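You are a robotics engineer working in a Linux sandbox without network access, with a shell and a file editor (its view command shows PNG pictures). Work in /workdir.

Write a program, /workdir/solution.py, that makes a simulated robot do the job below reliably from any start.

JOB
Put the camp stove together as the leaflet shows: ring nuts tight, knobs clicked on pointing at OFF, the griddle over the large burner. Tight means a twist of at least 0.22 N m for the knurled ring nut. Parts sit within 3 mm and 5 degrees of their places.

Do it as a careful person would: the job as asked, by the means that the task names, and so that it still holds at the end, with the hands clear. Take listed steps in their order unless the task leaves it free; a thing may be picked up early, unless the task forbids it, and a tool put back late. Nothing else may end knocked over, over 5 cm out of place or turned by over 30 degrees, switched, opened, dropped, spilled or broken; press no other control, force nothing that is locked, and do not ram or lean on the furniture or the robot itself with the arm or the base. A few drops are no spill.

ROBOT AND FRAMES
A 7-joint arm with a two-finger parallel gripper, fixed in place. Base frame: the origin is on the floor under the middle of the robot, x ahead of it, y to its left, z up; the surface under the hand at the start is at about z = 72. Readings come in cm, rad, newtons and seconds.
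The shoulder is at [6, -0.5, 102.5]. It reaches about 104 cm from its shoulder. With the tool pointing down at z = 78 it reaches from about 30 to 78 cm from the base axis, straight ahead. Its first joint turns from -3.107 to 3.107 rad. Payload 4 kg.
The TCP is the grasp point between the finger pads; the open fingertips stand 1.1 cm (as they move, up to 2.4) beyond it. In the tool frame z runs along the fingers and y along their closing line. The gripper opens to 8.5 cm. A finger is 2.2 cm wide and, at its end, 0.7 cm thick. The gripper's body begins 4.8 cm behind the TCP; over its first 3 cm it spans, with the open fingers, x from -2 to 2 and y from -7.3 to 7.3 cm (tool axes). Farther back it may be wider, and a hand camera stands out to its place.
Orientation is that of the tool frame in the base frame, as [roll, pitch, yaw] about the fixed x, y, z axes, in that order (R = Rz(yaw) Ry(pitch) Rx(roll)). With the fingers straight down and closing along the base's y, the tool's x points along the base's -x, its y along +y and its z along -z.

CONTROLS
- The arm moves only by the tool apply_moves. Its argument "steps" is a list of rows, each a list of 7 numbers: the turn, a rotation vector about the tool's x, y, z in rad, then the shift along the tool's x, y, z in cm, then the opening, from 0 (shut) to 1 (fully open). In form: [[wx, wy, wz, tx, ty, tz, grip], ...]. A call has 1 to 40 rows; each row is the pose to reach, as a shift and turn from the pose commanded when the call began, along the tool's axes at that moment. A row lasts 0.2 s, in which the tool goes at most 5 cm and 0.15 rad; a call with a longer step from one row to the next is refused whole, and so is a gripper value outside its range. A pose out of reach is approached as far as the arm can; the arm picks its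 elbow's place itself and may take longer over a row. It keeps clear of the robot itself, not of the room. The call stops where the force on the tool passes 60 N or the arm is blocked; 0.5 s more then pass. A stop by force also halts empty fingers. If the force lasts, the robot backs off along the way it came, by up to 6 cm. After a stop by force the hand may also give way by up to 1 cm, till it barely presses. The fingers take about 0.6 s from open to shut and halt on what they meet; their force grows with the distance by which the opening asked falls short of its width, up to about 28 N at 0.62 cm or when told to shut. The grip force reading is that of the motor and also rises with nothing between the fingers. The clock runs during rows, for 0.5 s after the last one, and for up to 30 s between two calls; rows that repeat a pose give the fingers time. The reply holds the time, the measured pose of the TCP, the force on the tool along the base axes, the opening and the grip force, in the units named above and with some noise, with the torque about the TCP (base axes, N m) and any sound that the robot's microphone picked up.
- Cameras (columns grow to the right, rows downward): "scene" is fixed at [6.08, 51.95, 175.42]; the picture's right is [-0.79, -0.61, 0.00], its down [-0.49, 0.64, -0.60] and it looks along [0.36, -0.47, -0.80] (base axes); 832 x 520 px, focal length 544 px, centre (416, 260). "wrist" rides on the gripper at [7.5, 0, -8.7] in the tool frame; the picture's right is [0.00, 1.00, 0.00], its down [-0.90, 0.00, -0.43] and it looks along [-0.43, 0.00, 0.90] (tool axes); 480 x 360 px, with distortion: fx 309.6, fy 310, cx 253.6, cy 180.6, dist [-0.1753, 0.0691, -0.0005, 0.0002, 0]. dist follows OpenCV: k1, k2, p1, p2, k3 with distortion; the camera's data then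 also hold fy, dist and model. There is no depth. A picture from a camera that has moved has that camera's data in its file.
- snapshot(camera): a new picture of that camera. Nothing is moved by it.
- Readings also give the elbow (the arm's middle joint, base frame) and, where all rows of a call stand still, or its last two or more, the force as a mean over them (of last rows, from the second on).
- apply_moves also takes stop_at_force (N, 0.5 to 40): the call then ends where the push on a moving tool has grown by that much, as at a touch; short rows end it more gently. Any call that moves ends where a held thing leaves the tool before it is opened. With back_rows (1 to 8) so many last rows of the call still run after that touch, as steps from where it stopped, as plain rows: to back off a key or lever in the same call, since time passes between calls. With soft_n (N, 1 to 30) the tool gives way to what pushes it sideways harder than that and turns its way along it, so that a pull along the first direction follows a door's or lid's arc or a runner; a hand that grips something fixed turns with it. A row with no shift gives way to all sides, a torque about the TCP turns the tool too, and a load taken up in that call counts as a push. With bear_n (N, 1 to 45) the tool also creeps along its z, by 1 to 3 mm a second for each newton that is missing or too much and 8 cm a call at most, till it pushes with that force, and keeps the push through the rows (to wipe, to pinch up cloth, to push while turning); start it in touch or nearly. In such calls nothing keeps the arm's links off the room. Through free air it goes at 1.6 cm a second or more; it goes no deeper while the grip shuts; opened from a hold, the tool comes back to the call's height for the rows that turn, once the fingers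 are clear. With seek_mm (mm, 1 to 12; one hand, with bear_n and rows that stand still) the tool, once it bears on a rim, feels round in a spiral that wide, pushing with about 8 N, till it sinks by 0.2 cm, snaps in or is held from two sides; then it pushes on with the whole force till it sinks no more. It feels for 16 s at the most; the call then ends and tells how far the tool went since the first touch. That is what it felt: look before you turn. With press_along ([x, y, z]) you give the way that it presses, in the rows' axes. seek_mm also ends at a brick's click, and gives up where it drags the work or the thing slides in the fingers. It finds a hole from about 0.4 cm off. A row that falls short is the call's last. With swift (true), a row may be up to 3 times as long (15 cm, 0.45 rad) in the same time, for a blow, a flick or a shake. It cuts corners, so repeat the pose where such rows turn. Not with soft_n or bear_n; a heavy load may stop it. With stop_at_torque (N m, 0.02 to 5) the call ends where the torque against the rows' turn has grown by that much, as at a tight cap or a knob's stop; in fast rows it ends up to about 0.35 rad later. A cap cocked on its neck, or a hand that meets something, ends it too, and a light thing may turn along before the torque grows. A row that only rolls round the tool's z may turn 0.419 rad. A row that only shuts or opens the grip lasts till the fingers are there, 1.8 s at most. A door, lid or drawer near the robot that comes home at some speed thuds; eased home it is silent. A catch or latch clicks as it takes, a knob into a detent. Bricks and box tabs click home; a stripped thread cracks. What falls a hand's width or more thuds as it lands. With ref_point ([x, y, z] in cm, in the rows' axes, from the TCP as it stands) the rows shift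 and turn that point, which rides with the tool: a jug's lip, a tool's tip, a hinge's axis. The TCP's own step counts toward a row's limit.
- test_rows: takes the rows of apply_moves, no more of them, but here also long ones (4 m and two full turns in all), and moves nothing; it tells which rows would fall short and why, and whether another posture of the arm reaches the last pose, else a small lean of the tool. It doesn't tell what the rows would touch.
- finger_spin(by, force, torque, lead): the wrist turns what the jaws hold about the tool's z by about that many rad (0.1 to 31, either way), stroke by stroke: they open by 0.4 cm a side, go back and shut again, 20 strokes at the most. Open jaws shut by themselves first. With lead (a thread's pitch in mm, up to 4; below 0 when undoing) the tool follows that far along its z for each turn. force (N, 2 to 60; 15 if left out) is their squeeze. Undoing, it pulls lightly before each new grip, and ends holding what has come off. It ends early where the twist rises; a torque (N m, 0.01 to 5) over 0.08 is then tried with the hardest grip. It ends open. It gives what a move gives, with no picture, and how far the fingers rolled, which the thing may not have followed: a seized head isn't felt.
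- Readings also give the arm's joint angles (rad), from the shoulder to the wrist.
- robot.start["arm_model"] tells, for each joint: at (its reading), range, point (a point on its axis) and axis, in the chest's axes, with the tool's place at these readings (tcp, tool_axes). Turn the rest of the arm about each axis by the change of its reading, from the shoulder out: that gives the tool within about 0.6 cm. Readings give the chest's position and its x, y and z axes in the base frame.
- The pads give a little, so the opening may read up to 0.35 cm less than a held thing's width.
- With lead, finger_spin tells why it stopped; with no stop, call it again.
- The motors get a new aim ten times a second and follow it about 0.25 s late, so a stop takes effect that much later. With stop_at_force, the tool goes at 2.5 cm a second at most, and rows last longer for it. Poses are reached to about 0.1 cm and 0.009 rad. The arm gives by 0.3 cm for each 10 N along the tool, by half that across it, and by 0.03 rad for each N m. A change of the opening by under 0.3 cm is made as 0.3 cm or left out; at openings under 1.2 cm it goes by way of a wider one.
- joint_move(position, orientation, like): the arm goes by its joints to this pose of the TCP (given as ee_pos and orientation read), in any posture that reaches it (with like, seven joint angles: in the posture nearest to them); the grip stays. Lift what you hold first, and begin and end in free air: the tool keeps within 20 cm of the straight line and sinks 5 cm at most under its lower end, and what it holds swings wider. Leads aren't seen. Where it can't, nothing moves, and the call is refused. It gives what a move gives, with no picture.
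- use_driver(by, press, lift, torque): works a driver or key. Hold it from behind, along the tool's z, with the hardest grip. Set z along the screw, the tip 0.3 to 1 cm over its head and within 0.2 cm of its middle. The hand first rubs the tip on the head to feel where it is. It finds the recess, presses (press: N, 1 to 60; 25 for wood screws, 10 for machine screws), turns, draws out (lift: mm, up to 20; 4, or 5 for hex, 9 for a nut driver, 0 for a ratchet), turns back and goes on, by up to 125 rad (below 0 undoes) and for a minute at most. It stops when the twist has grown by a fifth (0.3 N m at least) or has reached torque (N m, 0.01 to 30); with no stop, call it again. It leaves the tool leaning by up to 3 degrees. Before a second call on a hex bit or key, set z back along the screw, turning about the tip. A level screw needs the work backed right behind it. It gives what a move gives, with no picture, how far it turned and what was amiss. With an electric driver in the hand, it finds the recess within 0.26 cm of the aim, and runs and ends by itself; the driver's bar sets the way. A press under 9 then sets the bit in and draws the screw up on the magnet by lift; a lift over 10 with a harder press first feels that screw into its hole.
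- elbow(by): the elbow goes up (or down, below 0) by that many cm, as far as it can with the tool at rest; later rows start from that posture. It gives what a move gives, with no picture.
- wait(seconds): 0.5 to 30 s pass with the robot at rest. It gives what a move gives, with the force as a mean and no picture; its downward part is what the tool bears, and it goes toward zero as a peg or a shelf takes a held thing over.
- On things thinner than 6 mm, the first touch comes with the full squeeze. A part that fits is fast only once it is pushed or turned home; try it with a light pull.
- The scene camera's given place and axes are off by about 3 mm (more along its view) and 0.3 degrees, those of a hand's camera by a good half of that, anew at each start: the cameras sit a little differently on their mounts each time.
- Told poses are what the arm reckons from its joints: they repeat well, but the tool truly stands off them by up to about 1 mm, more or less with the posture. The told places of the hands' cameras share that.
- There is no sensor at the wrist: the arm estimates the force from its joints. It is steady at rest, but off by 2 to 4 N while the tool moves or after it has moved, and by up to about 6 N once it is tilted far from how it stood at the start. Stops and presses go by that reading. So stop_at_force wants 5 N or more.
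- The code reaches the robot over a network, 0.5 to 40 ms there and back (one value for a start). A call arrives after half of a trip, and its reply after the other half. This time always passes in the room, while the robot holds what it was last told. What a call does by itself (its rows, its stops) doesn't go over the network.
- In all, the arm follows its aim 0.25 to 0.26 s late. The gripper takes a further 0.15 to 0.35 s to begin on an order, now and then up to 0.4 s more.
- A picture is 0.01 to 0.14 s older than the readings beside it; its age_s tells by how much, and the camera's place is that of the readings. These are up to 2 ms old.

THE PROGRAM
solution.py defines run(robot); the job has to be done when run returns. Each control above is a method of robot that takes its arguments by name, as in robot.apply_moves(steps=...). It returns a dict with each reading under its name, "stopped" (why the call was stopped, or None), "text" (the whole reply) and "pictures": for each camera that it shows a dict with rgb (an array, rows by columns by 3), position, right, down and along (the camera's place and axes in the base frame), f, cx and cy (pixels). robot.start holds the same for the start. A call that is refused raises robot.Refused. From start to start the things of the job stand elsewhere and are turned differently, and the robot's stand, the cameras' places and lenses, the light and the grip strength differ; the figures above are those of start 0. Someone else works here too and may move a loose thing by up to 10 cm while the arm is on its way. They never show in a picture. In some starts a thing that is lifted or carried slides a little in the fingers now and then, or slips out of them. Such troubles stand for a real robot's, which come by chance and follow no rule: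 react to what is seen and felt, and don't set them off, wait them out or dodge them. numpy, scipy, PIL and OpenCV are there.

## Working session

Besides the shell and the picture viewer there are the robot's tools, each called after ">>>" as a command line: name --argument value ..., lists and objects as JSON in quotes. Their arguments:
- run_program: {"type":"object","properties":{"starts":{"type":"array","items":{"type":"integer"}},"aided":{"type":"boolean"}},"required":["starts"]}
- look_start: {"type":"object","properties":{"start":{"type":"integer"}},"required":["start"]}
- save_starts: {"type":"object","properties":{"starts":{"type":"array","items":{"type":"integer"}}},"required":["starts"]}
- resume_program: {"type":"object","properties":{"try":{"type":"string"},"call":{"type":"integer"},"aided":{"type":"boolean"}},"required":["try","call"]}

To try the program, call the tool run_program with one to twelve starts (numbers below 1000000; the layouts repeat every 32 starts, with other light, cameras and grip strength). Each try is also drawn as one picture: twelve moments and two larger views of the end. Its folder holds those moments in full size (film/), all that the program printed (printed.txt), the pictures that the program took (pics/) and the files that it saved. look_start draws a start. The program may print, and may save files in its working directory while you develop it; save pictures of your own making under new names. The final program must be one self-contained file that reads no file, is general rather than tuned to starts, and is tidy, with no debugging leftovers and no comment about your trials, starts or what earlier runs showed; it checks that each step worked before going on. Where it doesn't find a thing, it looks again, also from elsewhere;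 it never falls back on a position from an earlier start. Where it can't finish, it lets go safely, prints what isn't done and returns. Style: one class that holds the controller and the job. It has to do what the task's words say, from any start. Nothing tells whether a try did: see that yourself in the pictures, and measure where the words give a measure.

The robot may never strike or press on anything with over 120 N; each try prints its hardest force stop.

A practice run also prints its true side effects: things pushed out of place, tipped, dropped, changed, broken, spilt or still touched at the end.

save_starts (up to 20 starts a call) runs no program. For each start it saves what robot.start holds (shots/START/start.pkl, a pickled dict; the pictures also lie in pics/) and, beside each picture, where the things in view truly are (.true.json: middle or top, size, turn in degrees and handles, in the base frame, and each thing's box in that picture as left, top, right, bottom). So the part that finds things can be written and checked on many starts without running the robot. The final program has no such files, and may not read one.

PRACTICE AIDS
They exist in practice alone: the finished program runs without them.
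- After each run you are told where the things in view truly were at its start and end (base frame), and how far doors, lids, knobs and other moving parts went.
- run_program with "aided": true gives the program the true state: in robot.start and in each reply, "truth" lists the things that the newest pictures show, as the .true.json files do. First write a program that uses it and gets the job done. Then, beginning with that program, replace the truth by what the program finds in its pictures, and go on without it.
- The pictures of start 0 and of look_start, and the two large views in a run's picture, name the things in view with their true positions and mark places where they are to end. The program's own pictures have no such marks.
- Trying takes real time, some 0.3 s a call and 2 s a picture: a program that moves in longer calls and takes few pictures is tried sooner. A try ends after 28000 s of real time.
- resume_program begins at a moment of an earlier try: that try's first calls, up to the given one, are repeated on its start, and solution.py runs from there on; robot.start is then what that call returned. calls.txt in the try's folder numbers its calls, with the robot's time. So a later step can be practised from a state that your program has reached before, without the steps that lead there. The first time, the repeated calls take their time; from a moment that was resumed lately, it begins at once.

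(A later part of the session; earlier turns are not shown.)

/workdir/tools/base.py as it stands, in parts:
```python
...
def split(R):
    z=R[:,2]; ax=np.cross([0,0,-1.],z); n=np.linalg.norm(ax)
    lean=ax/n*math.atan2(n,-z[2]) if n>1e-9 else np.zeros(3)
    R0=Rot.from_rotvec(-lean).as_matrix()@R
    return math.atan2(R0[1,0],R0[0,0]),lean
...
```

>>> run_program --starts '[193,194,195,196,197,198,199,200,201,202,203,204]'

```text
start 193: the program ran to its end; ended at 1109 s after 457 calls; force stops 0; side effects: none; picture: runs/045_start193/film.png
truly, at the start (base frame, cm): camp stove body middle [36.8, 31.3, 75.9], turned -44.0 degrees; drip bowl middle [53.6, 57.2, 72.7], turned -67.0 degrees; large burner cup middle [49.1, 1.5, 73.2], turned 30.0 degrees; large flame ring middle [59.0, -4.1, 72.7], turned -106.0 degrees; large burner top middle [1.2, 67.2, 72.6], turned 31.0 degrees; pan support middle [35.1, 60.5, 75.3], turned -122.0 degrees; drip bowl middle [71.8, 19.4, 72.7], turned 123.0 degrees; small burner cup middle [68.3, 30.1, 73.2], turned 168.0 degrees; small flame ring middle [67.5, 9.0, 72.7], turned -30.0 degrees; small burner top middle [61.4, 23.6, 72.6], turned -107.0 degrees; pan support middle [24.1, 73.5, 75.3], turned 8.0 degrees; short wind shield middle [44.2, 45.0, 78.0], turned -46.0 degrees; short wind shield middle [54.4, 34.2, 78.0], turned -46.0 degrees; long wind shield middle [52.4, 42.5, 78.0], turned -46.0 degrees; pitta griddle middle [15.0, 42.7, 73.8], turned -42.0 degrees; knurled ring nut middle [53.8, 7.9, 72.5], turned -129.0 degrees
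truly, at the end (base frame, cm): camp stove body middle [36.8, 31.3, 75.9], turned -44.0 degrees; drip bowl middle [42.6, 27.0, 77.7], turned -82.0 degrees; pan support middle [42.7, 27.0, 80.3], turned -134.0 degrees; drip bowl middle [32.3, 36.9, 77.7], turned 154.0 degrees; small burner cup middle [42.6, 27.0, 79.8], turned -177.0 degrees; small flame ring middle [42.6, 27.0, 81.2], turned -1.0 degrees; small burner top middle [42.6, 27.0, 82.0], turned -87.0 degrees; pan support middle [32.4, 36.9, 80.3], turned -44.0 degrees; short wind shield middle [27.7, 42.0, 82.0], turned 46.0 degrees; short wind shield middle [47.8, 22.6, 82.0], turned 46.0 degrees; long wind shield middle [42.6, 37.4, 82.0], turned -44.0 degrees; pitta griddle middle [32.4, 37.0, 84.7], turned -44.0 degrees; control knob middle [28.2, 28.1, 78.4], turned -44.0 degrees; knurled ring nut middle [42.7, 27.0, 77.8], turned 149.0 degrees; control knob middle [34.0, 22.6, 78.4], turned -44.0 degrees; slotted shield stand middle [51.2, 41.4, 73.4], turned -47.0 degrees

start 194: the program ran to its end; ended at 1600 s after 653 calls; force stops 0; side effects: none; picture: runs/045_start194/film.png
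truly, at the start (base frame, cm): camp stove body middle [34.4, 36.0, 75.9], turned -44.0 degrees; drip bowl middle [65.5, 28.8, 72.7], turned -35.0 degrees; large burner cup middle [40.2, 8.4, 73.2], turned -83.0 degrees; large flame ring middle [53.1, 0.0, 72.7], turned -100.0 degrees; large burner top middle [-0.8, 63.4, 72.6], turned 141.0 degrees; pan support middle [27.4, 65.5, 75.3], turned -51.0 degrees; drip bowl middle [72.7, 12.8, 72.7], turned 126.0 degrees; small burner cup middle [59.5, 21.5, 73.2], turned 132.0 degrees; small flame ring middle [57.3, 9.0, 72.7], turned -17.0 degrees; small burner top middle [46.2, 19.1, 72.6], turned -70.0 degrees; pan support middle [10.7, 76.4, 75.3], turned -118.0 degrees; short wind shield middle [43.6, 49.3, 78.0], turned -46.0 degrees; short wind shield middle [53.9, 38.7, 78.0], turned -46.0 degrees; long wind shield middle [51.7, 47.0, 78.0], turned -46.0 degrees; pitta griddle middle [12.7, 53.3, 73.8], turned -33.0 degrees; knurled ring nut middle [49.3, 13.5, 72.5], turned 46.0 degrees
truly, at the end (base frame, cm): camp stove body middle [34.4, 36.0, 75.9], turned -44.0 degrees; drip bowl middle [40.3, 31.7, 77.7], turned 24.0 degrees; large burner cup middle [30.0, 41.8, 79.8], turned -8.0 degrees; pan support middle [29.9, 41.7, 80.3], turned -44.0 degrees; drip bowl middle [29.9, 41.8, 77.7], turned 171.0 degrees; small burner top middle [40.3, 31.7, 82.0], turned 163.0 degrees; pan support middle [40.3, 31.6, 80.3], turned -135.0 degrees; short wind shield middle [25.4, 46.8, 82.0], turned 46.0 degrees; short wind shield middle [45.4, 27.3, 82.0], turned 46.0 degrees; long wind shield middle [40.1, 41.9, 82.0], turned -44.0 degrees; pitta griddle middle [29.9, 41.8, 84.7], turned -44.0 degrees; knurled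 ring nut middle [29.9, 41.8, 77.8], turned 53.0 degrees; control knob middle [25.8, 33.0, 78.4], turned -44.0 degrees; control knob middle [31.5, 27.4, 78.4], turned -44.0 degrees; slotted shield stand middle [50.3, 45.6, 73.4], turned -45.0 degrees

start 195: the program ran to its end; ended at 1057 s after 429 calls; force stops 0; side effects: none; picture: runs/045_start195/film.png
truly, at the start (base frame, cm): camp stove body middle [44.6, 5.0, 75.9], turned -90.0 degrees; drip bowl middle [60.0, -18.3, 72.7], turned -74.0 degrees; large burner cup middle [33.8, -38.2, 73.2], turned 125.0 degrees; large flame ring middle [41.4, -26.5, 72.7], turned -92.0 degrees; large burner top middle [32.8, 30.7, 72.6], turned 122.0 degrees; pan support middle [65.7, 27.0, 75.3], turned 131.0 degrees; drip bowl middle [60.6, -33.9, 72.7], turned 9.0 degrees; small burner cup middle [51.1, -38.0, 73.2], turned 167.0 degrees; small flame ring middle [50.6, -30.7, 72.7], turned 149.0 degrees; small burner top middle [31.1, -25.7, 72.6], turned -10.0 degrees; pan support middle [48.8, 50.3, 75.3], turned 7.0 degrees; short wind shield middle [63.1, 10.3, 78.0], turned -91.0 degrees; short wind shield middle [62.9, -4.5, 78.0], turned -91.0 degrees; long wind shield middle [67.2, 2.9, 78.0], turned -91.0 degrees; pitta griddle middle [44.6, 28.4, 73.8], turned -88.0 degrees; knurled ring nut middle [41.4, -15.3, 72.5], turned 28.0 degrees
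truly, at the end (base frame, cm): camp stove body middle [44.6, 5.0, 75.9], turned -90.0 degrees; drip bowl middle [45.6, 12.2, 77.7], turned -45.0 degrees; pan support middle [45.7, -2.1, 80.3], turned 90.0 degrees; drip bowl middle [45.7, -2.1, 77.7], turned 25.0 degrees; small burner cup middle [45.7, -2.2, 79.8], turned -141.0 degrees; small flame ring middle [45.8, -2.2, 81.2], turned -179.0 degrees; small burner top middle [45.8, -2.2, 82.0], turned 35.0 degrees; pan support middle [45.6, 12.2, 80.3], turned 0.0 degrees; short wind shield middle [46.1, 19.0, 82.0], turned 0.0 degrees; short wind shield middle [46.1, -8.9, 82.0], turned 0.0 degrees; long wind shield middle [53.1, 5.0, 82.0], turned -90.0 degrees; pitta griddle middle [45.6, 12.2, 84.7], turned -90.0 degrees; knurled ring nut middle [45.7, -2.2, 77.8], turned 60.0 degrees; control knob middle [36.4, 9.0, 78.4], turned -90.0 degrees; knurled ring nut middle [45.6, 12.2, 77.8], turned -77.0 degrees; control knob middle [36.4, 1.0, 78.4], turned -90.0 degrees

start 196: the program ran to its end; ended at 1271 s after 526 calls; force stops 0; side effects: none; picture: runs/045_start196/film.png
truly, at the start (base frame, cm): camp stove body middle [42.1, 42.1, 75.9], turned -45.0 degrees; drip bowl middle [75.9, 1.3, 72.7], turned 97.0 degrees; large burner cup middle [36.3, 27.4, 73.2], turned 140.0 degrees; large flame ring middle [55.6, 9.7, 72.7], turned -115.0 degrees; large burner top middle [12.2, 71.9, 72.6], turned 90.0 degrees; pan support middle [56.9, 67.3, 75.3], turned -128.0 degrees; drip bowl middle [81.8, 20.8, 72.7], turned 5.0 degrees; small burner cup middle [67.7, 43.0, 73.2], turned -79.0 degrees; small flame ring middle [57.6, 20.7, 72.7], turned -70.0 degrees; small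 burner top middle [66.7, 34.6, 72.6], turned 146.0 degrees; pan support middle [48.3, 81.1, 75.3], turned 85.0 degrees; short wind shield middle [46.1, 59.1, 78.0], turned -45.0 degrees; short wind shield middle [56.6, 48.7, 78.0], turned -45.0 degrees; long wind shield middle [54.3, 56.9, 78.0], turned -45.0 degrees; pitta griddle middle [26.7, 65.9, 73.8], turned 62.0 degrees; knurled ring nut middle [49.5, 19.6, 72.5], turned 78.0 degrees
truly, at the end (base frame, cm): camp stove body middle [42.1, 42.2, 75.9], turned -45.0 degrees; drip bowl middle [47.9, 37.9, 77.7], turned 127.0 degrees; pan support middle [37.8, 48.1, 80.3], turned -135.0 degrees; drip bowl middle [37.7, 48.0, 77.7], turned 35.0 degrees; small burner cup middle [47.9, 37.8, 79.8], turned -38.0 degrees; small burner top middle [48.0, 37.9, 82.0], turned 161.0 degrees; pan support middle [47.9, 37.8, 80.3], turned 135.0 degrees; short wind shield middle [33.4, 52.9, 82.0], turned 45.0 degrees; short wind shield middle [53.2, 33.2, 82.0], turned 45.0 degrees; long wind shield middle [48.0, 47.9, 82.0], turned -45.0 degrees; pitta griddle middle [37.8, 48.0, 84.7], turned 135.0 degrees; control knob middle [33.5, 39.2, 78.4], turned -45.0 degrees; knurled ring nut middle [47.9, 37.8, 77.8], turned 53.0 degrees; control knob middle [39.2, 33.5, 78.4], turned -46.0 degrees; slotted shield stand middle [52.9, 55.4, 73.4], turned -44.0 degrees

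start 197: the program ran to its end; ended at 1034 s after 425 calls; force stops 0; side effects: none; picture: runs/045_start197/film.png
truly, at the start (base frame, cm): camp stove body middle [31.5, 45.7, 75.9], turned -45.0 degrees; drip bowl middle [68.6, 12.0, 72.7], turned -18.0 degrees; large burner cup middle [44.5, 17.5, 73.2], turned -36.0 degrees; large flame ring middle [51.2, 22.5, 72.7], turned 145.0 degrees; large burner top middle [7.6, 50.5, 72.6], turned 140.0 degrees; pan support middle [35.4, 75.7, 75.3], turned -72.0 degrees; drip bowl middle [66.5, 35.3, 72.7], turned -66.0 degrees; small burner cup middle [31.3, 24.8, 73.2], turned 27.0 degrees; small flame ring middle [45.0, 29.5, 72.7], turned 165.0 degrees; small burner top middle [52.1, 12.7, 72.6], turned 13.0 degrees; pan support middle [20.0, 85.0, 75.3], turned 26.0 degrees; short wind shield middle [42.5, 55.2, 78.0], turned -40.0 degrees; short wind shield middle [53.9, 45.7, 78.0], turned -40.0 degrees; long wind shield middle [50.9, 53.7, 78.0], turned -40.0 degrees; pitta griddle middle [11.9, 62.5, 73.8], turned -46.0 degrees; knurled ring nut middle [38.7, 21.6, 72.5], turned 86.0 degrees
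truly, at the end (base frame, cm): camp stove body middle [31.6, 45.7, 75.9], turned -45.0 degrees; drip bowl middle [27.2, 51.4, 77.7], turned -19.0 degrees; pan support middle [27.1, 51.4, 80.3], turned -45.0 degrees; drip bowl middle [37.4, 41.3, 77.7], turned -99.0 degrees; small burner cup middle [37.3, 41.3, 79.8], turned 43.0 degrees; small flame ring middle [37.3, 41.3, 81.2], turned -162.0 degrees; small burner top middle [37.2, 41.3, 82.0], turned 57.0 degrees; pan support middle [37.5, 41.3, 80.3], turned -45.0 degrees; short wind shield middle [22.5, 56.6, 82.0], turned 45.0 degrees; short wind shield middle [42.4, 36.7, 82.0], turned 45.0 degrees; long wind shield middle [37.3, 51.5, 82.0], turned -45.0 degrees; pitta griddle middle [27.1, 51.5, 84.7], turned -45.0 degrees; knurled ring nut middle [37.4, 41.3, 77.8], turned 129.0 degrees; control knob middle [22.9, 42.7, 78.4], turned -45.0 degrees; control knob middle [28.6, 37.1, 78.4], turned -45.0 degrees; slotted shield stand middle [49.5, 52.0, 73.4], turned -40.0 degrees

start 198: the program ran to its end; ended at 1088 s after 443 calls; force stops 0; side effects: none; picture: runs/045_start198/film.png
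truly, at the start (base frame, cm): camp stove body middle [48.2, 1.8, 75.9], turned -91.0 degrees; drip bowl middle [65.5, -24.4, 72.7], turned -115.0 degrees; large burner cup middle [53.1, -27.3, 73.2], turned -173.0 degrees; large flame ring middle [41.0, -32.6, 72.7], turned 118.0 degrees; large burner top middle [37.9, 40.5, 72.6], turned -137.0 degrees; pan support middle [71.3, 22.9, 75.3], turned -141.0 degrees; drip bowl middle [63.1, -44.9, 72.7], turned 9.0 degrees; small burner cup middle [36.4, -18.6, 73.2], turned -29.0 degrees; small flame ring middle [53.2, -37.5, 72.7], turned -110.0 degrees; small burner top middle [45.9, -20.7, 72.6], turned 118.0 degrees; pan support middle [60.7, 45.5, 75.3], turned 22.0 degrees; short wind shield middle [66.7, 5.3, 78.0], turned -98.0 degrees; short wind shield middle [64.7, -9.4, 78.0], turned -98.0 degrees; long wind shield middle [69.9, -2.6, 78.0], turned -98.0 degrees; pitta griddle middle [51.7, 28.0, 73.8], turned -95.0 degrees; knurled ring nut middle [38.4, -25.0, 72.5], turned 161.0 degrees
truly, at the end (base frame, cm): camp stove body middle [48.2, 1.8, 75.9], turned -91.0 degrees; drip bowl middle [49.0, -5.4, 77.7], turned -177.0 degrees; pan support middle [49.1, -5.4, 80.3], turned 179.0 degrees; drip bowl middle [49.4, 9.0, 77.7], turned 69.0 degrees; small burner cup middle [49.1, -5.4, 79.8], turned 0.0 degrees; small flame ring middle [49.1, -5.4, 81.2], turned -81.0 degrees; small burner top middle [49.1, -5.4, 82.0], turned 131.0 degrees; pan support middle [49.3, 9.0, 80.3], turned -1.0 degrees; short wind shield middle [49.9, 15.8, 82.0], turned -1.0 degrees; short wind shield middle [49.4, -12.2, 82.0], turned -1.0 degrees; long wind shield middle [56.4, 1.7, 82.0], turned -91.0 degrees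; pitta griddle middle [49.3, 9.0, 84.7], turned -91.0 degrees; knurled ring nut middle [49.0, -5.4, 77.8], turned -153.0 degrees; control knob middle [40.1, 5.9, 78.4], turned -91.0 degrees; control knob middle [39.9, -2.1, 78.4], turned -91.0 degrees; slotted shield stand middle [67.9, -2.4, 73.4], turned -97.0 degrees

start 199: the program ran to its end; ended at 1066 s after 443 calls; force stops 0; side effects: none; picture: runs/045_start199/film.png
truly, at the start (base frame, cm): camp stove body middle [24.9, 44.5, 75.9], turned -47.0 degrees; drip bowl middle [57.8, 40.9, 72.7], turned -140.0 degrees; large burner cup middle [11.7, 33.0, 73.2], turned -160.0 degrees; large flame ring middle [43.2, 14.1, 72.7], turned 157.0 degrees; large burner top middle [26.8, 82.0, 72.6], turned -110.0 degrees; pan support middle [14.5, 71.1, 75.3], turned -52.0 degrees; drip bowl middle [67.3, 18.7, 72.7], turned 78.0 degrees; small burner cup middle [46.7, 43.4, 73.2], turned 51.0 degrees; small flame ring middle [52.4, 17.3, 72.7], turned -97.0 degrees; small burner top middle [29.3, 18.6, 72.6], turned -38.0 degrees; pan support middle [-3.7, 79.9, 75.3], turned -111.0 degrees; short wind shield middle [29.6, 62.7, 78.0], turned -30.0 degrees; short wind shield middle [42.4, 55.3, 78.0], turned -30.0 degrees; long wind shield middle [38.1, 62.6, 78.0], turned -30.0 degrees; pitta griddle middle [4.4, 57.5, 73.8], turned -32.0 degrees; knurled ring nut middle [33.6, 23.9, 72.5], turned -80.0 degrees
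truly, at the end (base frame, cm): camp stove body middle [24.9, 44.4, 75.9], turned -47.0 degrees; drip bowl middle [20.6, 50.4, 77.7], turned -157.0 degrees; large burner cup middle [20.7, 50.4, 79.8], turned -146.0 degrees; pan support middle [30.6, 39.9, 80.3], turned -47.0 degrees; drip bowl middle [30.6, 39.9, 77.7], turned 118.0 degrees; small burner top middle [30.6, 39.9, 82.0], turned -12.0 degrees; pan support middle [20.6, 50.4, 80.3], turned -137.0 degrees; short wind shield middle [16.3, 55.6, 82.0], turned 43.0 degrees; short wind shield middle [35.6, 35.2, 82.0], turned 43.0 degrees; long wind shield middle [30.7, 49.9, 82.0], turned -47.0 degrees; pitta griddle middle [20.7, 50.4, 84.7], turned -46.0 degrees; control knob middle [16.2, 41.7, 78.4], turned -46.0 degrees; knurled ring nut middle [20.7, 50.4, 77.8], turned 71.0 degrees; control knob middle [21.7, 35.9, 78.4], turned -47.0 degrees; slotted shield stand middle [37.0, 60.8, 73.4], turned -31.0 degrees

start 200: the program ran to its end; ended at 1245 s after 517 calls; force stops 0; side effects: none; picture: runs/045_start200/film.png
truly, at the start (base frame, cm): camp stove body middle [35.1, 42.1, 75.9], turned -45.0 degrees; drip bowl middle [60.0, 58.7, 72.7], turned 4.0 degrees; large burner cup middle [62.0, 11.0, 73.2], turned -180.0 degrees; large flame ring middle [45.3, 13.1, 72.7], turned -167.0 degrees; large burner top middle [7.5, 69.4, 72.6], turned 128.0 degrees; pan support middle [49.3, 72.7, 75.3], turned 47.0 degrees; drip bowl middle [67.6, 24.1, 72.7], turned -146.0 degrees; small burner cup middle [31.6, 23.1, 73.2], turned -95.0 degrees; small flame ring middle [55.3, 16.7, 72.7], turned -14.0 degrees; small burner top middle [61.5, 40.0, 72.6], turned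 95.0 degrees; pan support middle [31.0, 74.7, 75.3], turned 106.0 degrees; short wind shield middle [41.7, 57.0, 78.0], turned -46.0 degrees; short wind shield middle [51.9, 46.3, 78.0], turned -46.0 degrees; long wind shield middle [49.8, 54.5, 78.0], turned -46.0 degrees; pitta griddle middle [15.3, 57.5, 73.8], turned 110.0 degrees; knurled ring nut middle [49.6, 23.3, 72.5], turned -31.0 degrees
truly, at the end (base frame, cm): camp stove body middle [35.1, 42.2, 75.9], turned -45.0 degrees; drip bowl middle [40.9, 37.7, 77.7], turned 1.0 degrees; large burner cup middle [30.7, 48.0, 79.8], turned -104.0 degrees; pan support middle [40.9, 37.7, 80.3], turned -45.0 degrees; drip bowl middle [30.7, 48.0, 77.7], turned -114.0 degrees; small burner cup middle [40.9, 37.8, 79.8], turned -79.0 degrees; small flame ring middle [40.9, 37.8, 81.2], turned -22.0 degrees; small burner top middle [40.9, 37.8, 82.0], turned 156.0 degrees; pan support middle [30.7, 47.9, 80.3], turned 135.0 degrees; short wind shield middle [26.2, 53.1, 82.0], turned 45.0 degrees; short wind shield middle [46.0, 33.3, 82.0], turned 45.0 degrees; long wind shield middle [40.9, 47.9, 82.0], turned -45.0 degrees; pitta griddle middle [30.8, 47.9, 84.7], turned 135.0 degrees; knurled ring nut middle [30.7, 47.9, 77.8], turned -11.0 degrees; control knob middle [26.5, 39.2, 78.4], turned -45.0 degrees; knurled ring nut middle [40.9, 37.8, 77.8], turned -133.0 degrees

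start 201: the program ran to its end; ended at 1189 s after 493 calls; force stops 0; side effects: none; picture: runs/045_start201/film.png
truly, at the start (base frame, cm): camp stove body middle [35.3, 42.2, 75.9], turned -45.0 degrees; drip bowl middle [73.7, 27.2, 72.7], turned 150.0 degrees; large burner cup middle [46.7, 24.5, 73.2], turned 67.0 degrees; large flame ring middle [46.4, 6.0, 72.7], turned -13.0 degrees; large burner top middle [10.8, 41.8, 72.6], turned -80.0 degrees; pan support middle [48.6, 71.3, 75.3], turned 48.0 degrees; drip bowl middle [74.7, 4.0, 72.7], turned -78.0 degrees; small burner cup middle [24.6, 28.5, 73.2], turned -101.0 degrees; small flame ring middle [65.2, 35.6, 72.7], turned -9.0 degrees; small burner top middle [55.5, 16.7, 72.6], turned 52.0 degrees; pan support middle [29.9, 76.2, 75.3], turned 42.0 degrees; short wind shield middle [42.7, 56.7, 78.0], turned -45.0 degrees; short wind shield middle [53.1, 46.2, 78.0], turned -45.0 degrees; long wind shield middle [50.9, 54.4, 78.0], turned -45.0 degrees; pitta griddle middle [14.8, 61.5, 73.8], turned -25.0 degrees; knurled ring nut middle [38.4, 17.8, 72.5], turned 109.0 degrees
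truly, at the end (base frame, cm): camp stove body middle [35.3, 42.2, 75.9], turned -45.0 degrees; drip bowl middle [30.9, 48.0, 77.7], turned -179.0 degrees; large burner cup middle [31.0, 48.0, 79.8], turned 135.0 degrees; pan support middle [41.1, 37.9, 80.3], turned 45.0 degrees; drip bowl middle [41.1, 37.9, 77.7], turned -31.0 degrees; small burner cup middle [41.1, 37.8, 79.8], turned -111.0 degrees; small flame ring middle [41.0, 37.8, 81.2], turned 6.0 degrees; small burner top middle [41.1, 37.8, 82.0], turned 84.0 degrees; pan support middle [30.9, 48.0, 80.3], turned 45.0 degrees; short wind shield middle [26.2, 53.2, 82.0], turned 45.0 degrees; short wind shield middle [46.2, 33.2, 82.0], turned 45.0 degrees; long wind shield middle [41.1, 48.0, 82.0], turned -45.0 degrees; pitta griddle middle [30.9, 48.1, 84.7], turned -45.0 degrees; knurled ring nut middle [41.2, 37.8, 77.8], turned 139.0 degrees; control knob middle [26.7, 39.2, 78.4], turned -45.0 degrees; knurled ring nut middle [30.9, 48.0, 77.8], turned 26.0 degrees

start 202: the program ran to its end; ended at 1120 s after 403 calls; force stops 0; side effects: none; picture: runs/045_start202/film.png
truly, at the start (base frame, cm): camp stove body middle [28.2, 31.2, 75.9], turned 137.0 degrees; drip bowl middle [60.9, 31.1, 72.7], turned -24.0 degrees; large burner cup middle [44.9, 18.2, 73.2], turned 5.0 degrees; large flame ring middle [48.7, 1.4, 72.7], turned 114.0 degrees; large burner top middle [5.0, 44.9, 72.6], turned -25.0 degrees; pan support middle [28.3, 61.3, 75.3], turned -44.0 degrees; drip bowl middle [77.1, 22.3, 72.7], turned -42.0 degrees; small burner cup middle [77.9, 8.3, 73.2], turned -16.0 degrees; small flame ring middle [58.7, 19.0, 72.7], turned -99.0 degrees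; small burner top middle [67.1, 14.5, 72.6], turned -86.0 degrees; pan support middle [15.8, 71.3, 75.3], turned -28.0 degrees; short wind shield middle [41.7, 53.5, 78.0], turned -33.0 degrees; short wind shield middle [54.1, 45.4, 78.0], turned -33.0 degrees; long wind shield middle [50.2, 53.0, 78.0], turned -33.0 degrees; pitta griddle middle [13.5, 53.5, 73.8], turned -48.0 degrees; knurled ring nut middle [41.0, 9.1, 72.5], turned 113.0 degrees
truly, at the end (base frame, cm): camp stove body middle [28.1, 31.3, 75.9], turned 137.0 degrees; drip bowl middle [32.7, 25.7, 77.7], turned -81.0 degrees; large burner cup middle [32.8, 25.6, 79.8], turned -23.0 degrees; large flame ring middle [48.7, 1.4, 72.7], turned 114.0 degrees; large burner top middle [5.0, 44.9, 72.6], turned -25.0 degrees; pan support middle [28.3, 61.3, 75.3], turned -44.0 degrees; drip bowl middle [22.1, 35.3, 77.7], turned 20.0 degrees; small burner cup middle [59.8, 34.0, 73.7], turned -133.0 degrees; small flame ring middle [58.7, 19.0, 72.7], turned -99.0 degrees; small burner top middle [67.1, 14.5, 72.6], turned -86.0 degrees; pan support middle [15.8, 71.3, 75.3], turned -28.0 degrees; short wind shield middle [41.7, 53.5, 78.0], turned -33.0 degrees; short wind shield middle [54.1, 45.4, 78.0], turned -33.0 degrees; long wind shield middle [50.2, 53.0, 78.0], turned -33.0 degrees; pitta griddle middle [13.5, 53.5, 73.8], turned -48.0 degrees; knurled ring nut middle [22.2, 35.4, 77.8], turned 179.0 degrees
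Stopped, because the arm fell short of a pose. Not fitted: small burner cup, large flame ring, small flame ring, large burner top, small burner top, pan support, pan support, knob, knob, griddle, short wind shield, short wind shield, long wind shield

start 203: the program ran to its end; ended at 1098 s after 451 calls; force stops 0; side effects: none; picture: runs/045_start203/film.png
truly, at the start (base frame, cm): camp stove body middle [35.1, 42.1, 75.9], turned -45.0 degrees; drip bowl middle [59.1, 60.2, 72.7], turned 165.0 degrees; large burner cup middle [63.1, 40.9, 73.2], turned 130.0 degrees; large flame ring middle [52.6, 6.7, 72.7], turned 145.0 degrees; large burner top middle [3.4, 65.7, 72.6], turned 21.0 degrees; pan support middle [22.7, 64.8, 75.3], turned -41.0 degrees; drip bowl middle [75.3, 13.0, 72.7], turned -78.0 degrees; small burner cup middle [35.5, 21.7, 73.2], turned 138.0 degrees; small flame ring middle [55.1, 35.1, 72.7], turned 29.0 degrees; small burner top middle [45.6, 21.2, 72.6], turned 154.0 degrees; pan support middle [29.9, 82.2, 75.3], turned 43.0 degrees; short wind shield middle [40.1, 57.6, 78.0], turned -45.0 degrees; short wind shield middle [50.5, 47.1, 78.0], turned -45.0 degrees; long wind shield middle [48.3, 55.4, 78.0], turned -45.0 degrees; pitta griddle middle [11.5, 55.5, 73.8], turned -136.0 degrees; knurled ring nut middle [48.0, 14.0, 72.5], turned 92.0 degrees
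truly, at the end (base frame, cm): camp stove body middle [35.1, 42.1, 75.9], turned -45.0 degrees; drip bowl middle [40.9, 37.8, 77.7], turned 148.0 degrees; pan support middle [30.7, 47.9, 80.3], turned -45.0 degrees; drip bowl middle [30.8, 47.9, 77.7], turned -32.0 degrees; small burner cup middle [40.9, 37.8, 79.8], turned 153.0 degrees; small flame ring middle [40.9, 37.7, 81.2], turned 59.0 degrees; small burner top middle [40.9, 37.7, 82.0], turned 179.0 degrees; pan support middle [40.9, 37.9, 80.3], turned -45.0 degrees; short wind shield middle [26.2, 53.1, 82.0], turned 45.0 degrees; short wind shield middle [45.9, 33.4, 82.0], turned 45.0 degrees; long wind shield middle [40.9, 48.0, 82.0], turned -45.0 degrees; pitta griddle middle [30.8, 48.0, 84.7], turned -45.0 degrees; knurled ring nut middle [40.9, 37.8, 77.8], turned 138.0 degrees; control knob middle [26.5, 39.2, 78.4], turned -45.0 degrees; knurled ring nut middle [30.7, 47.9, 77.8], turned 4.0 degrees; control knob middle [32.1, 33.5, 78.4], turned -45.0 degrees

start 204: the program ran to its end; ended at 1508 s after 660 calls; force stops 0; side effects: none; picture: runs/045_start204/film.png
truly, at the start (base frame, cm): camp stove body middle [48.3, 15.9, 75.9], turned -90.0 degrees; drip bowl middle [69.0, -6.0, 72.7], turned -62.0 degrees; large burner cup middle [34.1, -27.4, 73.2], turned -14.0 degrees; large flame ring middle [44.2, -18.9, 72.7], turned 64.0 degrees; large burner top middle [42.7, 62.4, 72.6], turned 100.0 degrees; pan support middle [61.4, 39.9, 75.3], turned -72.0 degrees; drip bowl middle [60.5, -28.5, 72.7], turned -152.0 degrees; small burner cup middle [32.8, -2.5, 73.2], turned -116.0 degrees; small flame ring middle [57.9, -15.2, 72.7], turned -5.0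 degrees; small burner top middle [46.5, -5.9, 72.6], turned 92.0 degrees; pan support middle [65.7, 57.5, 75.3], turned 117.0 degrees; short wind shield middle [66.7, 25.0, 78.0], turned -101.0 degrees; short wind shield middle [64.0, 10.5, 78.0], turned -101.0 degrees; long wind shield middle [69.5, 17.0, 78.0], turned -101.0 degrees; pitta griddle middle [39.3, 41.2, 73.8], turned 172.0 degrees; knurled ring nut middle [37.0, -10.6, 72.5], turned -32.0 degrees
truly, at the end (base frame, cm): camp stove body middle [48.3, 15.9, 75.9], turned -90.0 degrees; drip bowl middle [49.3, 8.7, 77.7], turned 74.0 degrees; pan support middle [49.2, 23.2, 80.3], turned -90.0 degrees; drip bowl middle [49.2, 23.2, 77.7], turned -106.0 degrees; small burner cup middle [49.3, 8.7, 79.8], turned -100.0 degrees; small flame ring middle [49.2, 8.8, 81.2], turned 22.0 degrees; small burner top middle [49.3, 8.7, 82.0], turned 122.0 degrees; pan support middle [49.4, 8.6, 80.3], turned 0.0 degrees; short wind shield middle [49.6, 29.9, 82.0], turned -180.0 degrees; short wind shield middle [62.9, 20.4, 74.1], turned 5.0 degrees; long wind shield middle [69.9, 16.9, 78.0], turned -100.0 degrees; pitta griddle middle [49.2, 23.1, 84.7], turned -90.0 degrees; knurled ring nut middle [49.4, 8.7, 77.8], turned -46.0 degrees; control knob middle [40.1, 19.9, 78.4], turned -90.0 degrees; knurled ring nut middle [49.3, 23.1, 77.8], turned 67.0 degrees; control knob middle [40.1, 11.9, 78.4], turned -90.0 degrees
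Stopped, because no short wind shield was found. Not fitted: short wind shield, long wind shield
```

View /workdir/runs/045_start202/film.png

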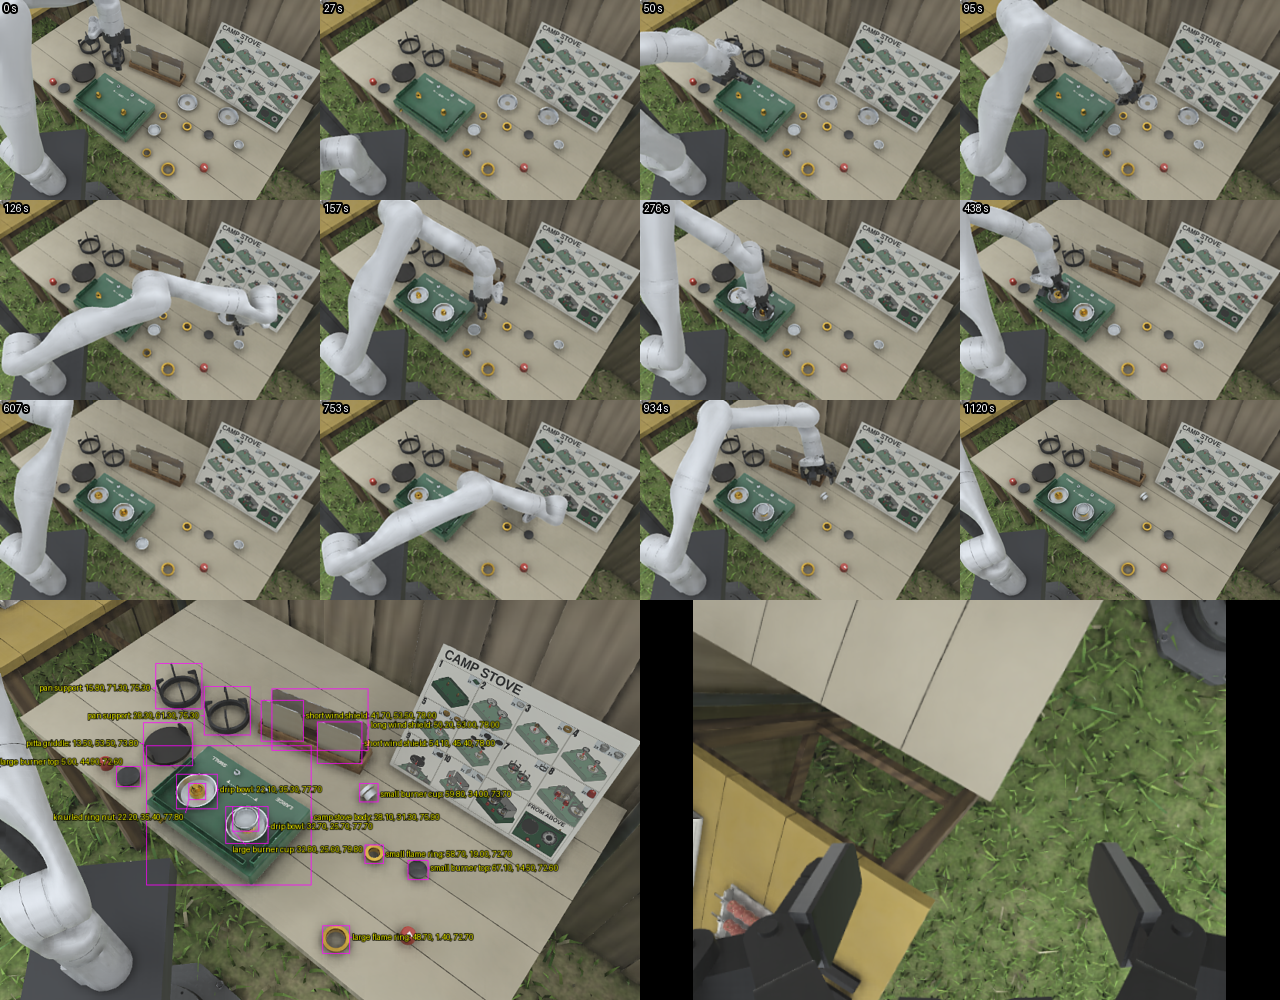

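View /workdir/runs/045_start204/film.png

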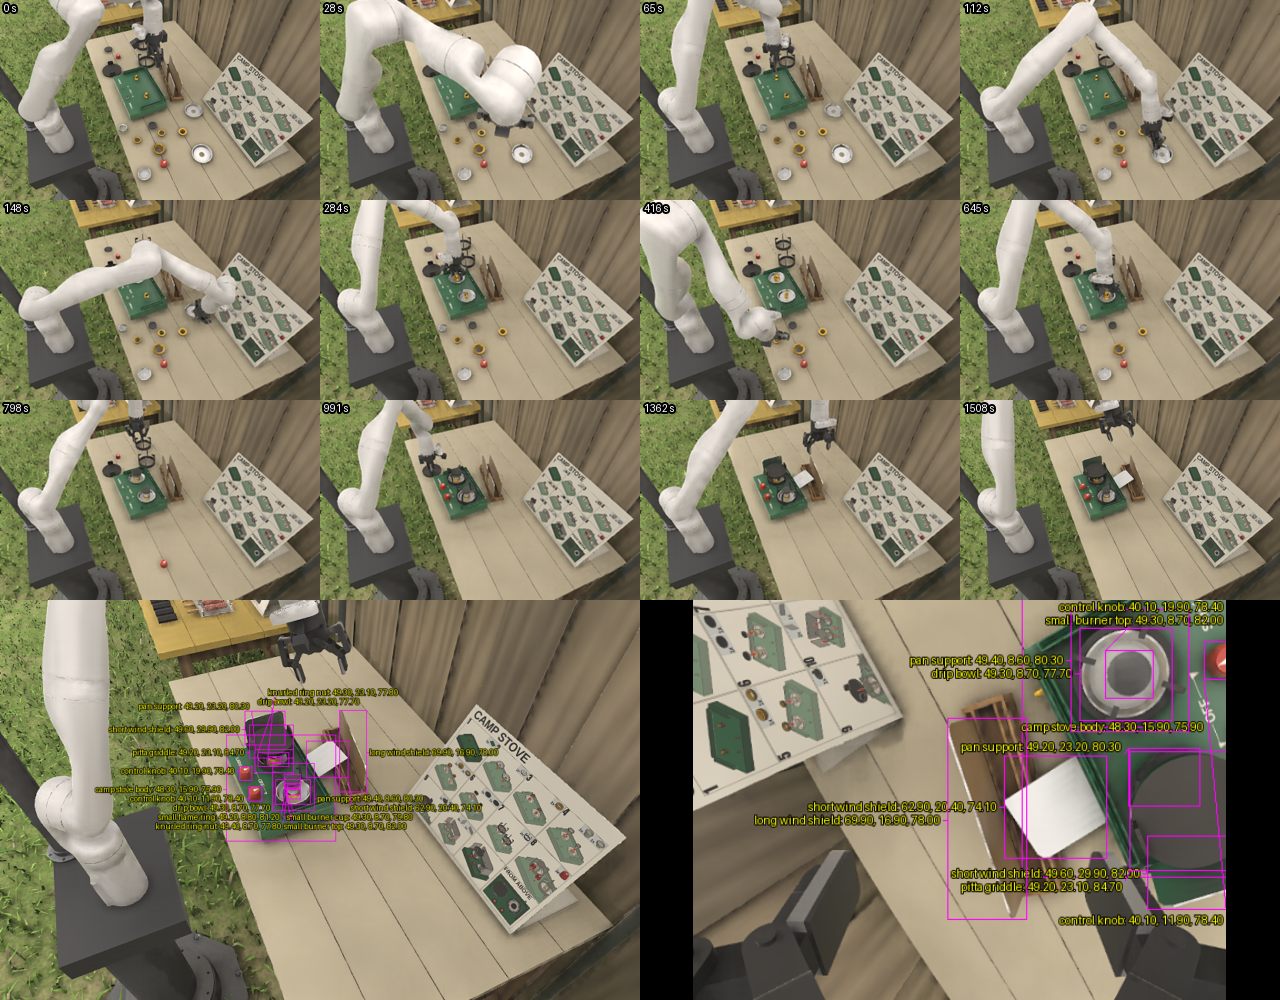

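```bash
cd /workdir; ls runs/045_start202; sed -n '140,403p' runs/045_start202/calls.txt | cut -c1-170 | awk 'NR%1==0' | head -120
```

```text
calls.txt
film
film.png
pics
printed.txt
solution.py
140 594.0 s apply_moves
141 594.0 s snapshot
142 596.4 s apply_moves
143 596.4 s snapshot
144 598.9 s apply_moves
145 598.9 s snapshot
146 607.4 s apply_moves
147 607.4 s snapshot
148 610.1 s apply_moves
149 610.1 s snapshot
150 612.2 s apply_moves
151 612.3 s snapshot
152 615.0 s apply_moves
153 615.0 s snapshot
154 617.0 s apply_moves
155 617.0 s snapshot
156 619.0 s apply_moves
157 619.0 s snapshot
158 621.1 s apply_moves
159 621.1 s snapshot
160 623.1 s apply_moves
161 623.1 s snapshot
162 636.3 s apply_moves
163 636.3 s snapshot
164 638.6 s apply_moves
165 638.6 s snapshot
166 639.4 s apply_moves
167 641.5 s apply_moves
168 642.6 s apply_moves
169 642.7 s snapshot
170 644.2 s apply_moves
171 647.9 s apply_moves
172 648.0 s snapshot
173 649.7 s apply_moves
174 649.7 s snapshot
175 650.7 s apply_moves
176 653.7 s apply_moves
177 654.8 s apply_moves
178 656.5 s apply_moves
179 656.6 s snapshot
180 659.8 s apply_moves
181 659.8 s snapshot
182 661.9 s apply_moves
183 661.9 s snapshot
184 662.7 s apply_moves
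185 664.8 s apply_moves
186 666.5 s apply_moves
187 666.5 s snapshot
188 668.1 s apply_moves
189 671.4 s apply_moves
190 672.9 s apply_moves
191 675.3 s apply_moves
192 675.3 s snapshot
193 678.9 s apply_moves
194 678.9 s snapshot
195 681.3 s apply_moves
196 683.1 s elbow
197 683.1 s snapshot
198 690.2 s apply_moves
199 691.8 s elbow
200 691.8 s snapshot
201 701.8 s apply_moves
202 701.8 s snapshot
203 706.8 s apply_moves
204 706.8 s snapshot
205 710.5 s apply_moves
206 712.5 s elbow
207 712.5 s snapshot
208 720.9 s apply_moves
209 722.6 s elbow
210 722.6 s snapshot
211 730.9 s apply_moves
212 733.1 s elbow
213 733.1 s snapshot
214 735.1 s apply_moves
215 735.1 s snapshot
216 735.8 s apply_moves
217 737.9 s apply_moves
218 739.8 s apply_moves
219 741.5 s apply_moves
220 741.5 s snapshot
221 748.8 s apply_moves
222 749.5 s apply_moves
223 753.5 s apply_moves
224 754.6 s apply_moves
225 756.3 s apply_moves
226 761.5 s apply_moves
227 763.1 s elbow
228 763.1 s snapshot
229 766.7 s apply_moves
230 768.6 s elbow
231 768.6 s snapshot
232 771.3 s apply_moves
233 771.3 s snapshot
234 778.3 s apply_moves
235 778.3 s snapshot
236 789.4 s apply_moves
237 789.5 s snapshot
238 794.3 s apply_moves
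239 794.3 s snapshot
240 798.0 s apply_moves
241 798.0 s snapshot
242 806.2 s apply_moves
243 806.3 s snapshot
244 818.8 s apply_moves
245 818.9 s snapshot
246 821.2 s apply_moves
247 821.2 s snapshot
248 823.8 s apply_moves
249 823.8 s snapshot
250 826.2 s apply_moves
251 826.2 s snapshot
252 828.6 s apply_moves
253 828.6 s snapshot
254 839.1 s apply_moves
255 841.8 s elbow
256 841.8 s snapshot
257 844.0 s apply_moves
258 844.0 s snapshot
259 846.0 s apply_moves
```

```bash
cd /workdir; ls runs/045_start202/pics | grep png | tr '\n' ' ' | cut -c1-2600; cat tools/v.py; sed -n '259,403p' runs/045_start202/calls.txt | awk '{printf "%s:%s:%s ", $1,$2,substr($4,1,5)}'
```

```text
000_scene.png 000_wrist.png 005_wrist.png 008_wrist.png 010_wrist.png 012_wrist.png 015_wrist.png 017_wrist.png 019_wrist.png 022_wrist.png 025_wrist.png 027_wrist.png 029_wrist.png 032_wrist.png 034_wrist.png 035_scene.png 038_wrist.png 040_wrist.png 043_wrist.png 047_wrist.png 050_wrist.png 052_wrist.png 055_wrist.png 057_wrist.png 062_wrist.png 066_wrist.png 068_wrist.png 074_wrist.png 077_wrist.png 079_wrist.png 084_wrist.png 088_wrist.png 090_wrist.png 096_wrist.png 098_wrist.png 100_wrist.png 105_wrist.png 109_wrist.png 111_wrist.png 129_wrist.png 131_wrist.png 135_wrist.png 138_wrist.png 141_wrist.png 143_wrist.png 161_wrist.png 163_wrist.png 166_wrist.png 168_wrist.png 170_wrist.png 172_wrist.png 174_wrist.png 177_wrist.png 179_wrist.png 181_wrist.png 183_wrist.png 185_wrist.png 187_wrist.png 189_wrist.png 191_wrist.png 193_wrist.png 195_wrist.png 200_wrist.png 203_wrist.png 205_wrist.png 210_wrist.png 212_wrist.png 214_wrist.png 218_wrist.png 224_wrist.png 226_wrist.png 229_wrist.png 232_wrist.png 234_wrist.png 236_wrist.png 240_wrist.png 243_wrist.png 246_wrist.png 248_wrist.png 253_wrist.png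 262_wrist.png 265_wrist.png 267_wrist.png 269_wrist.png 271_wrist.png 274_wrist.png 276_wrist.png 278_wrist.png 280_wrist.png 282_wrist.png 284_wrist.png 286_wrist.png 288_wrist.png 292_wrist.png 294_wrist.png 296_wrist.png 298_wrist.png 300_wrist.png 302_wrist.png 304_wrist.png 307_wrist.png 309_wrist.png 311_wrist.png 313_wrist.png 315_wrist.png 317_wrist.png 320_wrist.png 322_wrist.png 324_wrist.png 327_wrist.png 329_wrist.png 331_wrist.png 333_wrist.png 337_wrist.png 340_wrist.png 342_wrist.png 344_wrist.png 346_wrist.png 348_wrist.png 350_wrist.png 353_wrist.png 356_wrist.png 359_wrist.png 361_wrist.png 363_wrist.png 365_wrist.png 367_wrist.png 369_wrist.png 372_wrist.png 374_wrist.png 376_wrist.png 378_wrist.png 380_wrist.png 
# v.py cols scale run:n ...   shows pictures with the model drawn in
exec(open('/workdir/tools/h.py').read())
ims=[]
for a in sys.argv[3:]:
    run,ns=a.split(':')
    for n in ns.split(','):
        n=max(k for k in metas(run) if k<=int(n)); v=load(run,int(n)); j=v.job; items=[]
        if os.environ.get('O','1')=='1':
            items=[placed(p.pose,p.kind.outline) for p in j.loose_parts()+j.shields]
            if j.held is not None: items.append(placed(v.tool@j.held.pose,j.held.kind.outline))
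        ims.append(label(show(v,items,float(sys.argv[2])),f"{run[4:]} {n} {v.m['where']}"))
mont(ims,'/workdir/tmp/a.png',int(sys.argv[1]),1)
259:846.0:apply 260:846.0:snaps 261:848.0:apply 262:848.0:snaps 263:850.0:apply 264:850.0:snaps 265:852.0:apply 266:852.0:snaps 267:854.0:apply 268:854.0:snaps 269:856.0:apply 270:857.7:elbow 271:857.7:snaps 272:872.9:apply 273:872.9:snaps 274:875.4:apply 275:875.5:snaps 276:878.0:apply 277:878.0:snaps 278:880.4:apply 279:880.4:snaps 280:882.8:apply 281:882.8:snaps 282:885.3:apply 283:885.3:snaps 284:899.0:apply 285:899.0:snaps 286:902.6:apply 287:902.6:snaps 288:905.1:apply 289:907.2:elbow 290:907.2:snaps 291:914.3:apply 292:914.3:snaps 293:925.3:apply 294:925.3:snaps 295:930.1:apply 296:930.1:snaps 297:933.8:apply 298:936.2:elbow 299:936.2:snaps 300:944.5:apply 301:946.6:elbow 302:946.6:snaps 303:957.9:apply 304:957.9:snaps 305:961.5:apply 306:961.5:snaps 307:968.5:apply 308:968.5:snaps 309:970.8:apply 310:970.8:snaps 311:981.5:apply 312:981.5:snaps 313:986.3:apply 314:986.3:snaps 315:990.0:apply 316:992.1:elbow 317:992.2:snaps 318:1000.4:apply 319:1002.3:elbow 320:1002.3:snaps 321:1013.9:apply 322:1013.9:snaps 323:1017.6:apply 324:1017.6:snaps 325:1024.6:apply 326:1024.6:snaps 327:1027.1:apply 328:1027.2:snaps 329:1038.0:apply 330:1038.1:snaps 331:1040.9:apply 332:1040.9:snaps 333:1048.2:apply 334:1048.2:snaps 335:1050.7:apply 336:1050.7:snaps 337:1062.9:apply 338:1063.0:snaps 339:1066.2:apply 340:1066.2:snaps 341:1071.3:apply 342:1072.3:elbow 343:1073.2:apply 344:1074.1:apply 345:1075.0:elbow 346:1075.9:apply 347:1076.8:apply 348:1077.5:apply 349:1078.2:apply 350:1079.0:apply 351:1079.8:elbow 352:1080.5:apply 353:1081.2:apply 354:1082.0:apply 355:1082.7:apply 356:1083.5:elbow 357:1084.2:apply 358:1085.0:apply 359:1085.7:apply 360:1086.4:apply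 361:1087.2:elbow 362:1088.0:apply 363:1088.7:apply 364:1089.4:apply 365:1090.2:apply 366:1091.0:elbow 367:1091.7:apply 368:1092.4:apply 369:1093.2:apply 370:1093.9:apply 371:1094.7:elbow 372:1095.4:apply 373:1096.2:apply 374:1096.9:apply 375:1097.6:apply 376:1098.4:elbow 377:1099.1:apply 378:1099.9:apply 379:1100.6:apply 380:1101.3:apply 381:1102.1:elbow 382:1102.9:apply 383:1103.6:apply 384:1104.3:apply 385:1105.0:apply 386:1105.9:elbow 387:1106.6:apply 388:1107.3:apply 389:1108.0:apply 390:1108.8:apply 391:1109.6:elbow 392:1110.3:apply 393:1111.0:apply 394:1111.8:apply 395:1112.5:apply 396:1113.3:elbow 397:1114.0:apply 398:1114.8:apply 399:1116.3:apply 400:1117.8:apply 401:1118.7:elbow 402:1119.6:apply 403:1120.3:apply 
```

```bash
cd /workdir; cat > tools/m.py <<'E'
# m.py RUN cols scale n,n,n : montage of raw pictures
import sys,cv2,numpy as np,glob
run,cols,sc=sys.argv[1],int(sys.argv[2]),float(sys.argv[3])
fs=sorted(glob.glob(f'/workdir/runs/{run}/pics/*_wrist.png'),key=lambda f:int(f.split('/')[-1].split('_')[0]))
num=[int(f.split('/')[-1].split('_')[0]) for f in fs]
ims=[]
for a in sys.argv[4].split(','):
    lo,hi=(a.split('-')*2)[:2] if '-' in a else (a,a)
    for n,f in zip(num,fs):
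        if int(lo)<=n<=int(hi):
            im=cv2.resize(cv2.imread(f),None,fx=sc,fy=sc,interpolation=cv2.INTER_AREA); cv2.putText(im,str(n),(4,16),0,.55,(0,255,255),2); ims.append(im)
while len(ims)%cols: ims.append(ims[0]*0)
cv2.imwrite('/workdir/tmp/a.png',np.vstack([np.hstack(ims[i:i+cols]) for i in range(0,len(ims),cols)]))
E
python3 tools/m.py 045_start202 5 0.6 212-278; head -3 runs/045_start202/calls.txt; cat runs/045_start202/pics/224_wrist.json | head -c 600
```

```text
1 1.9 s apply_moves
2 9.0 s joint_move
3 13.2 s apply_moves
{"position": [60.4, 26.59, 104.07], "right": [0.438, -0.899, 0.002], "down": [-0.899, -0.438, -0.0002], "along": [0.0011, -0.0016, -1.0], "f": 309.6, "cx": 253.6, "cy": 180.6, "fy": 310.0, "dist": [-0.1753, 0.0691, -0.0005, 0.0002, 0], "model": "radial", "age_s": 0.094}
```

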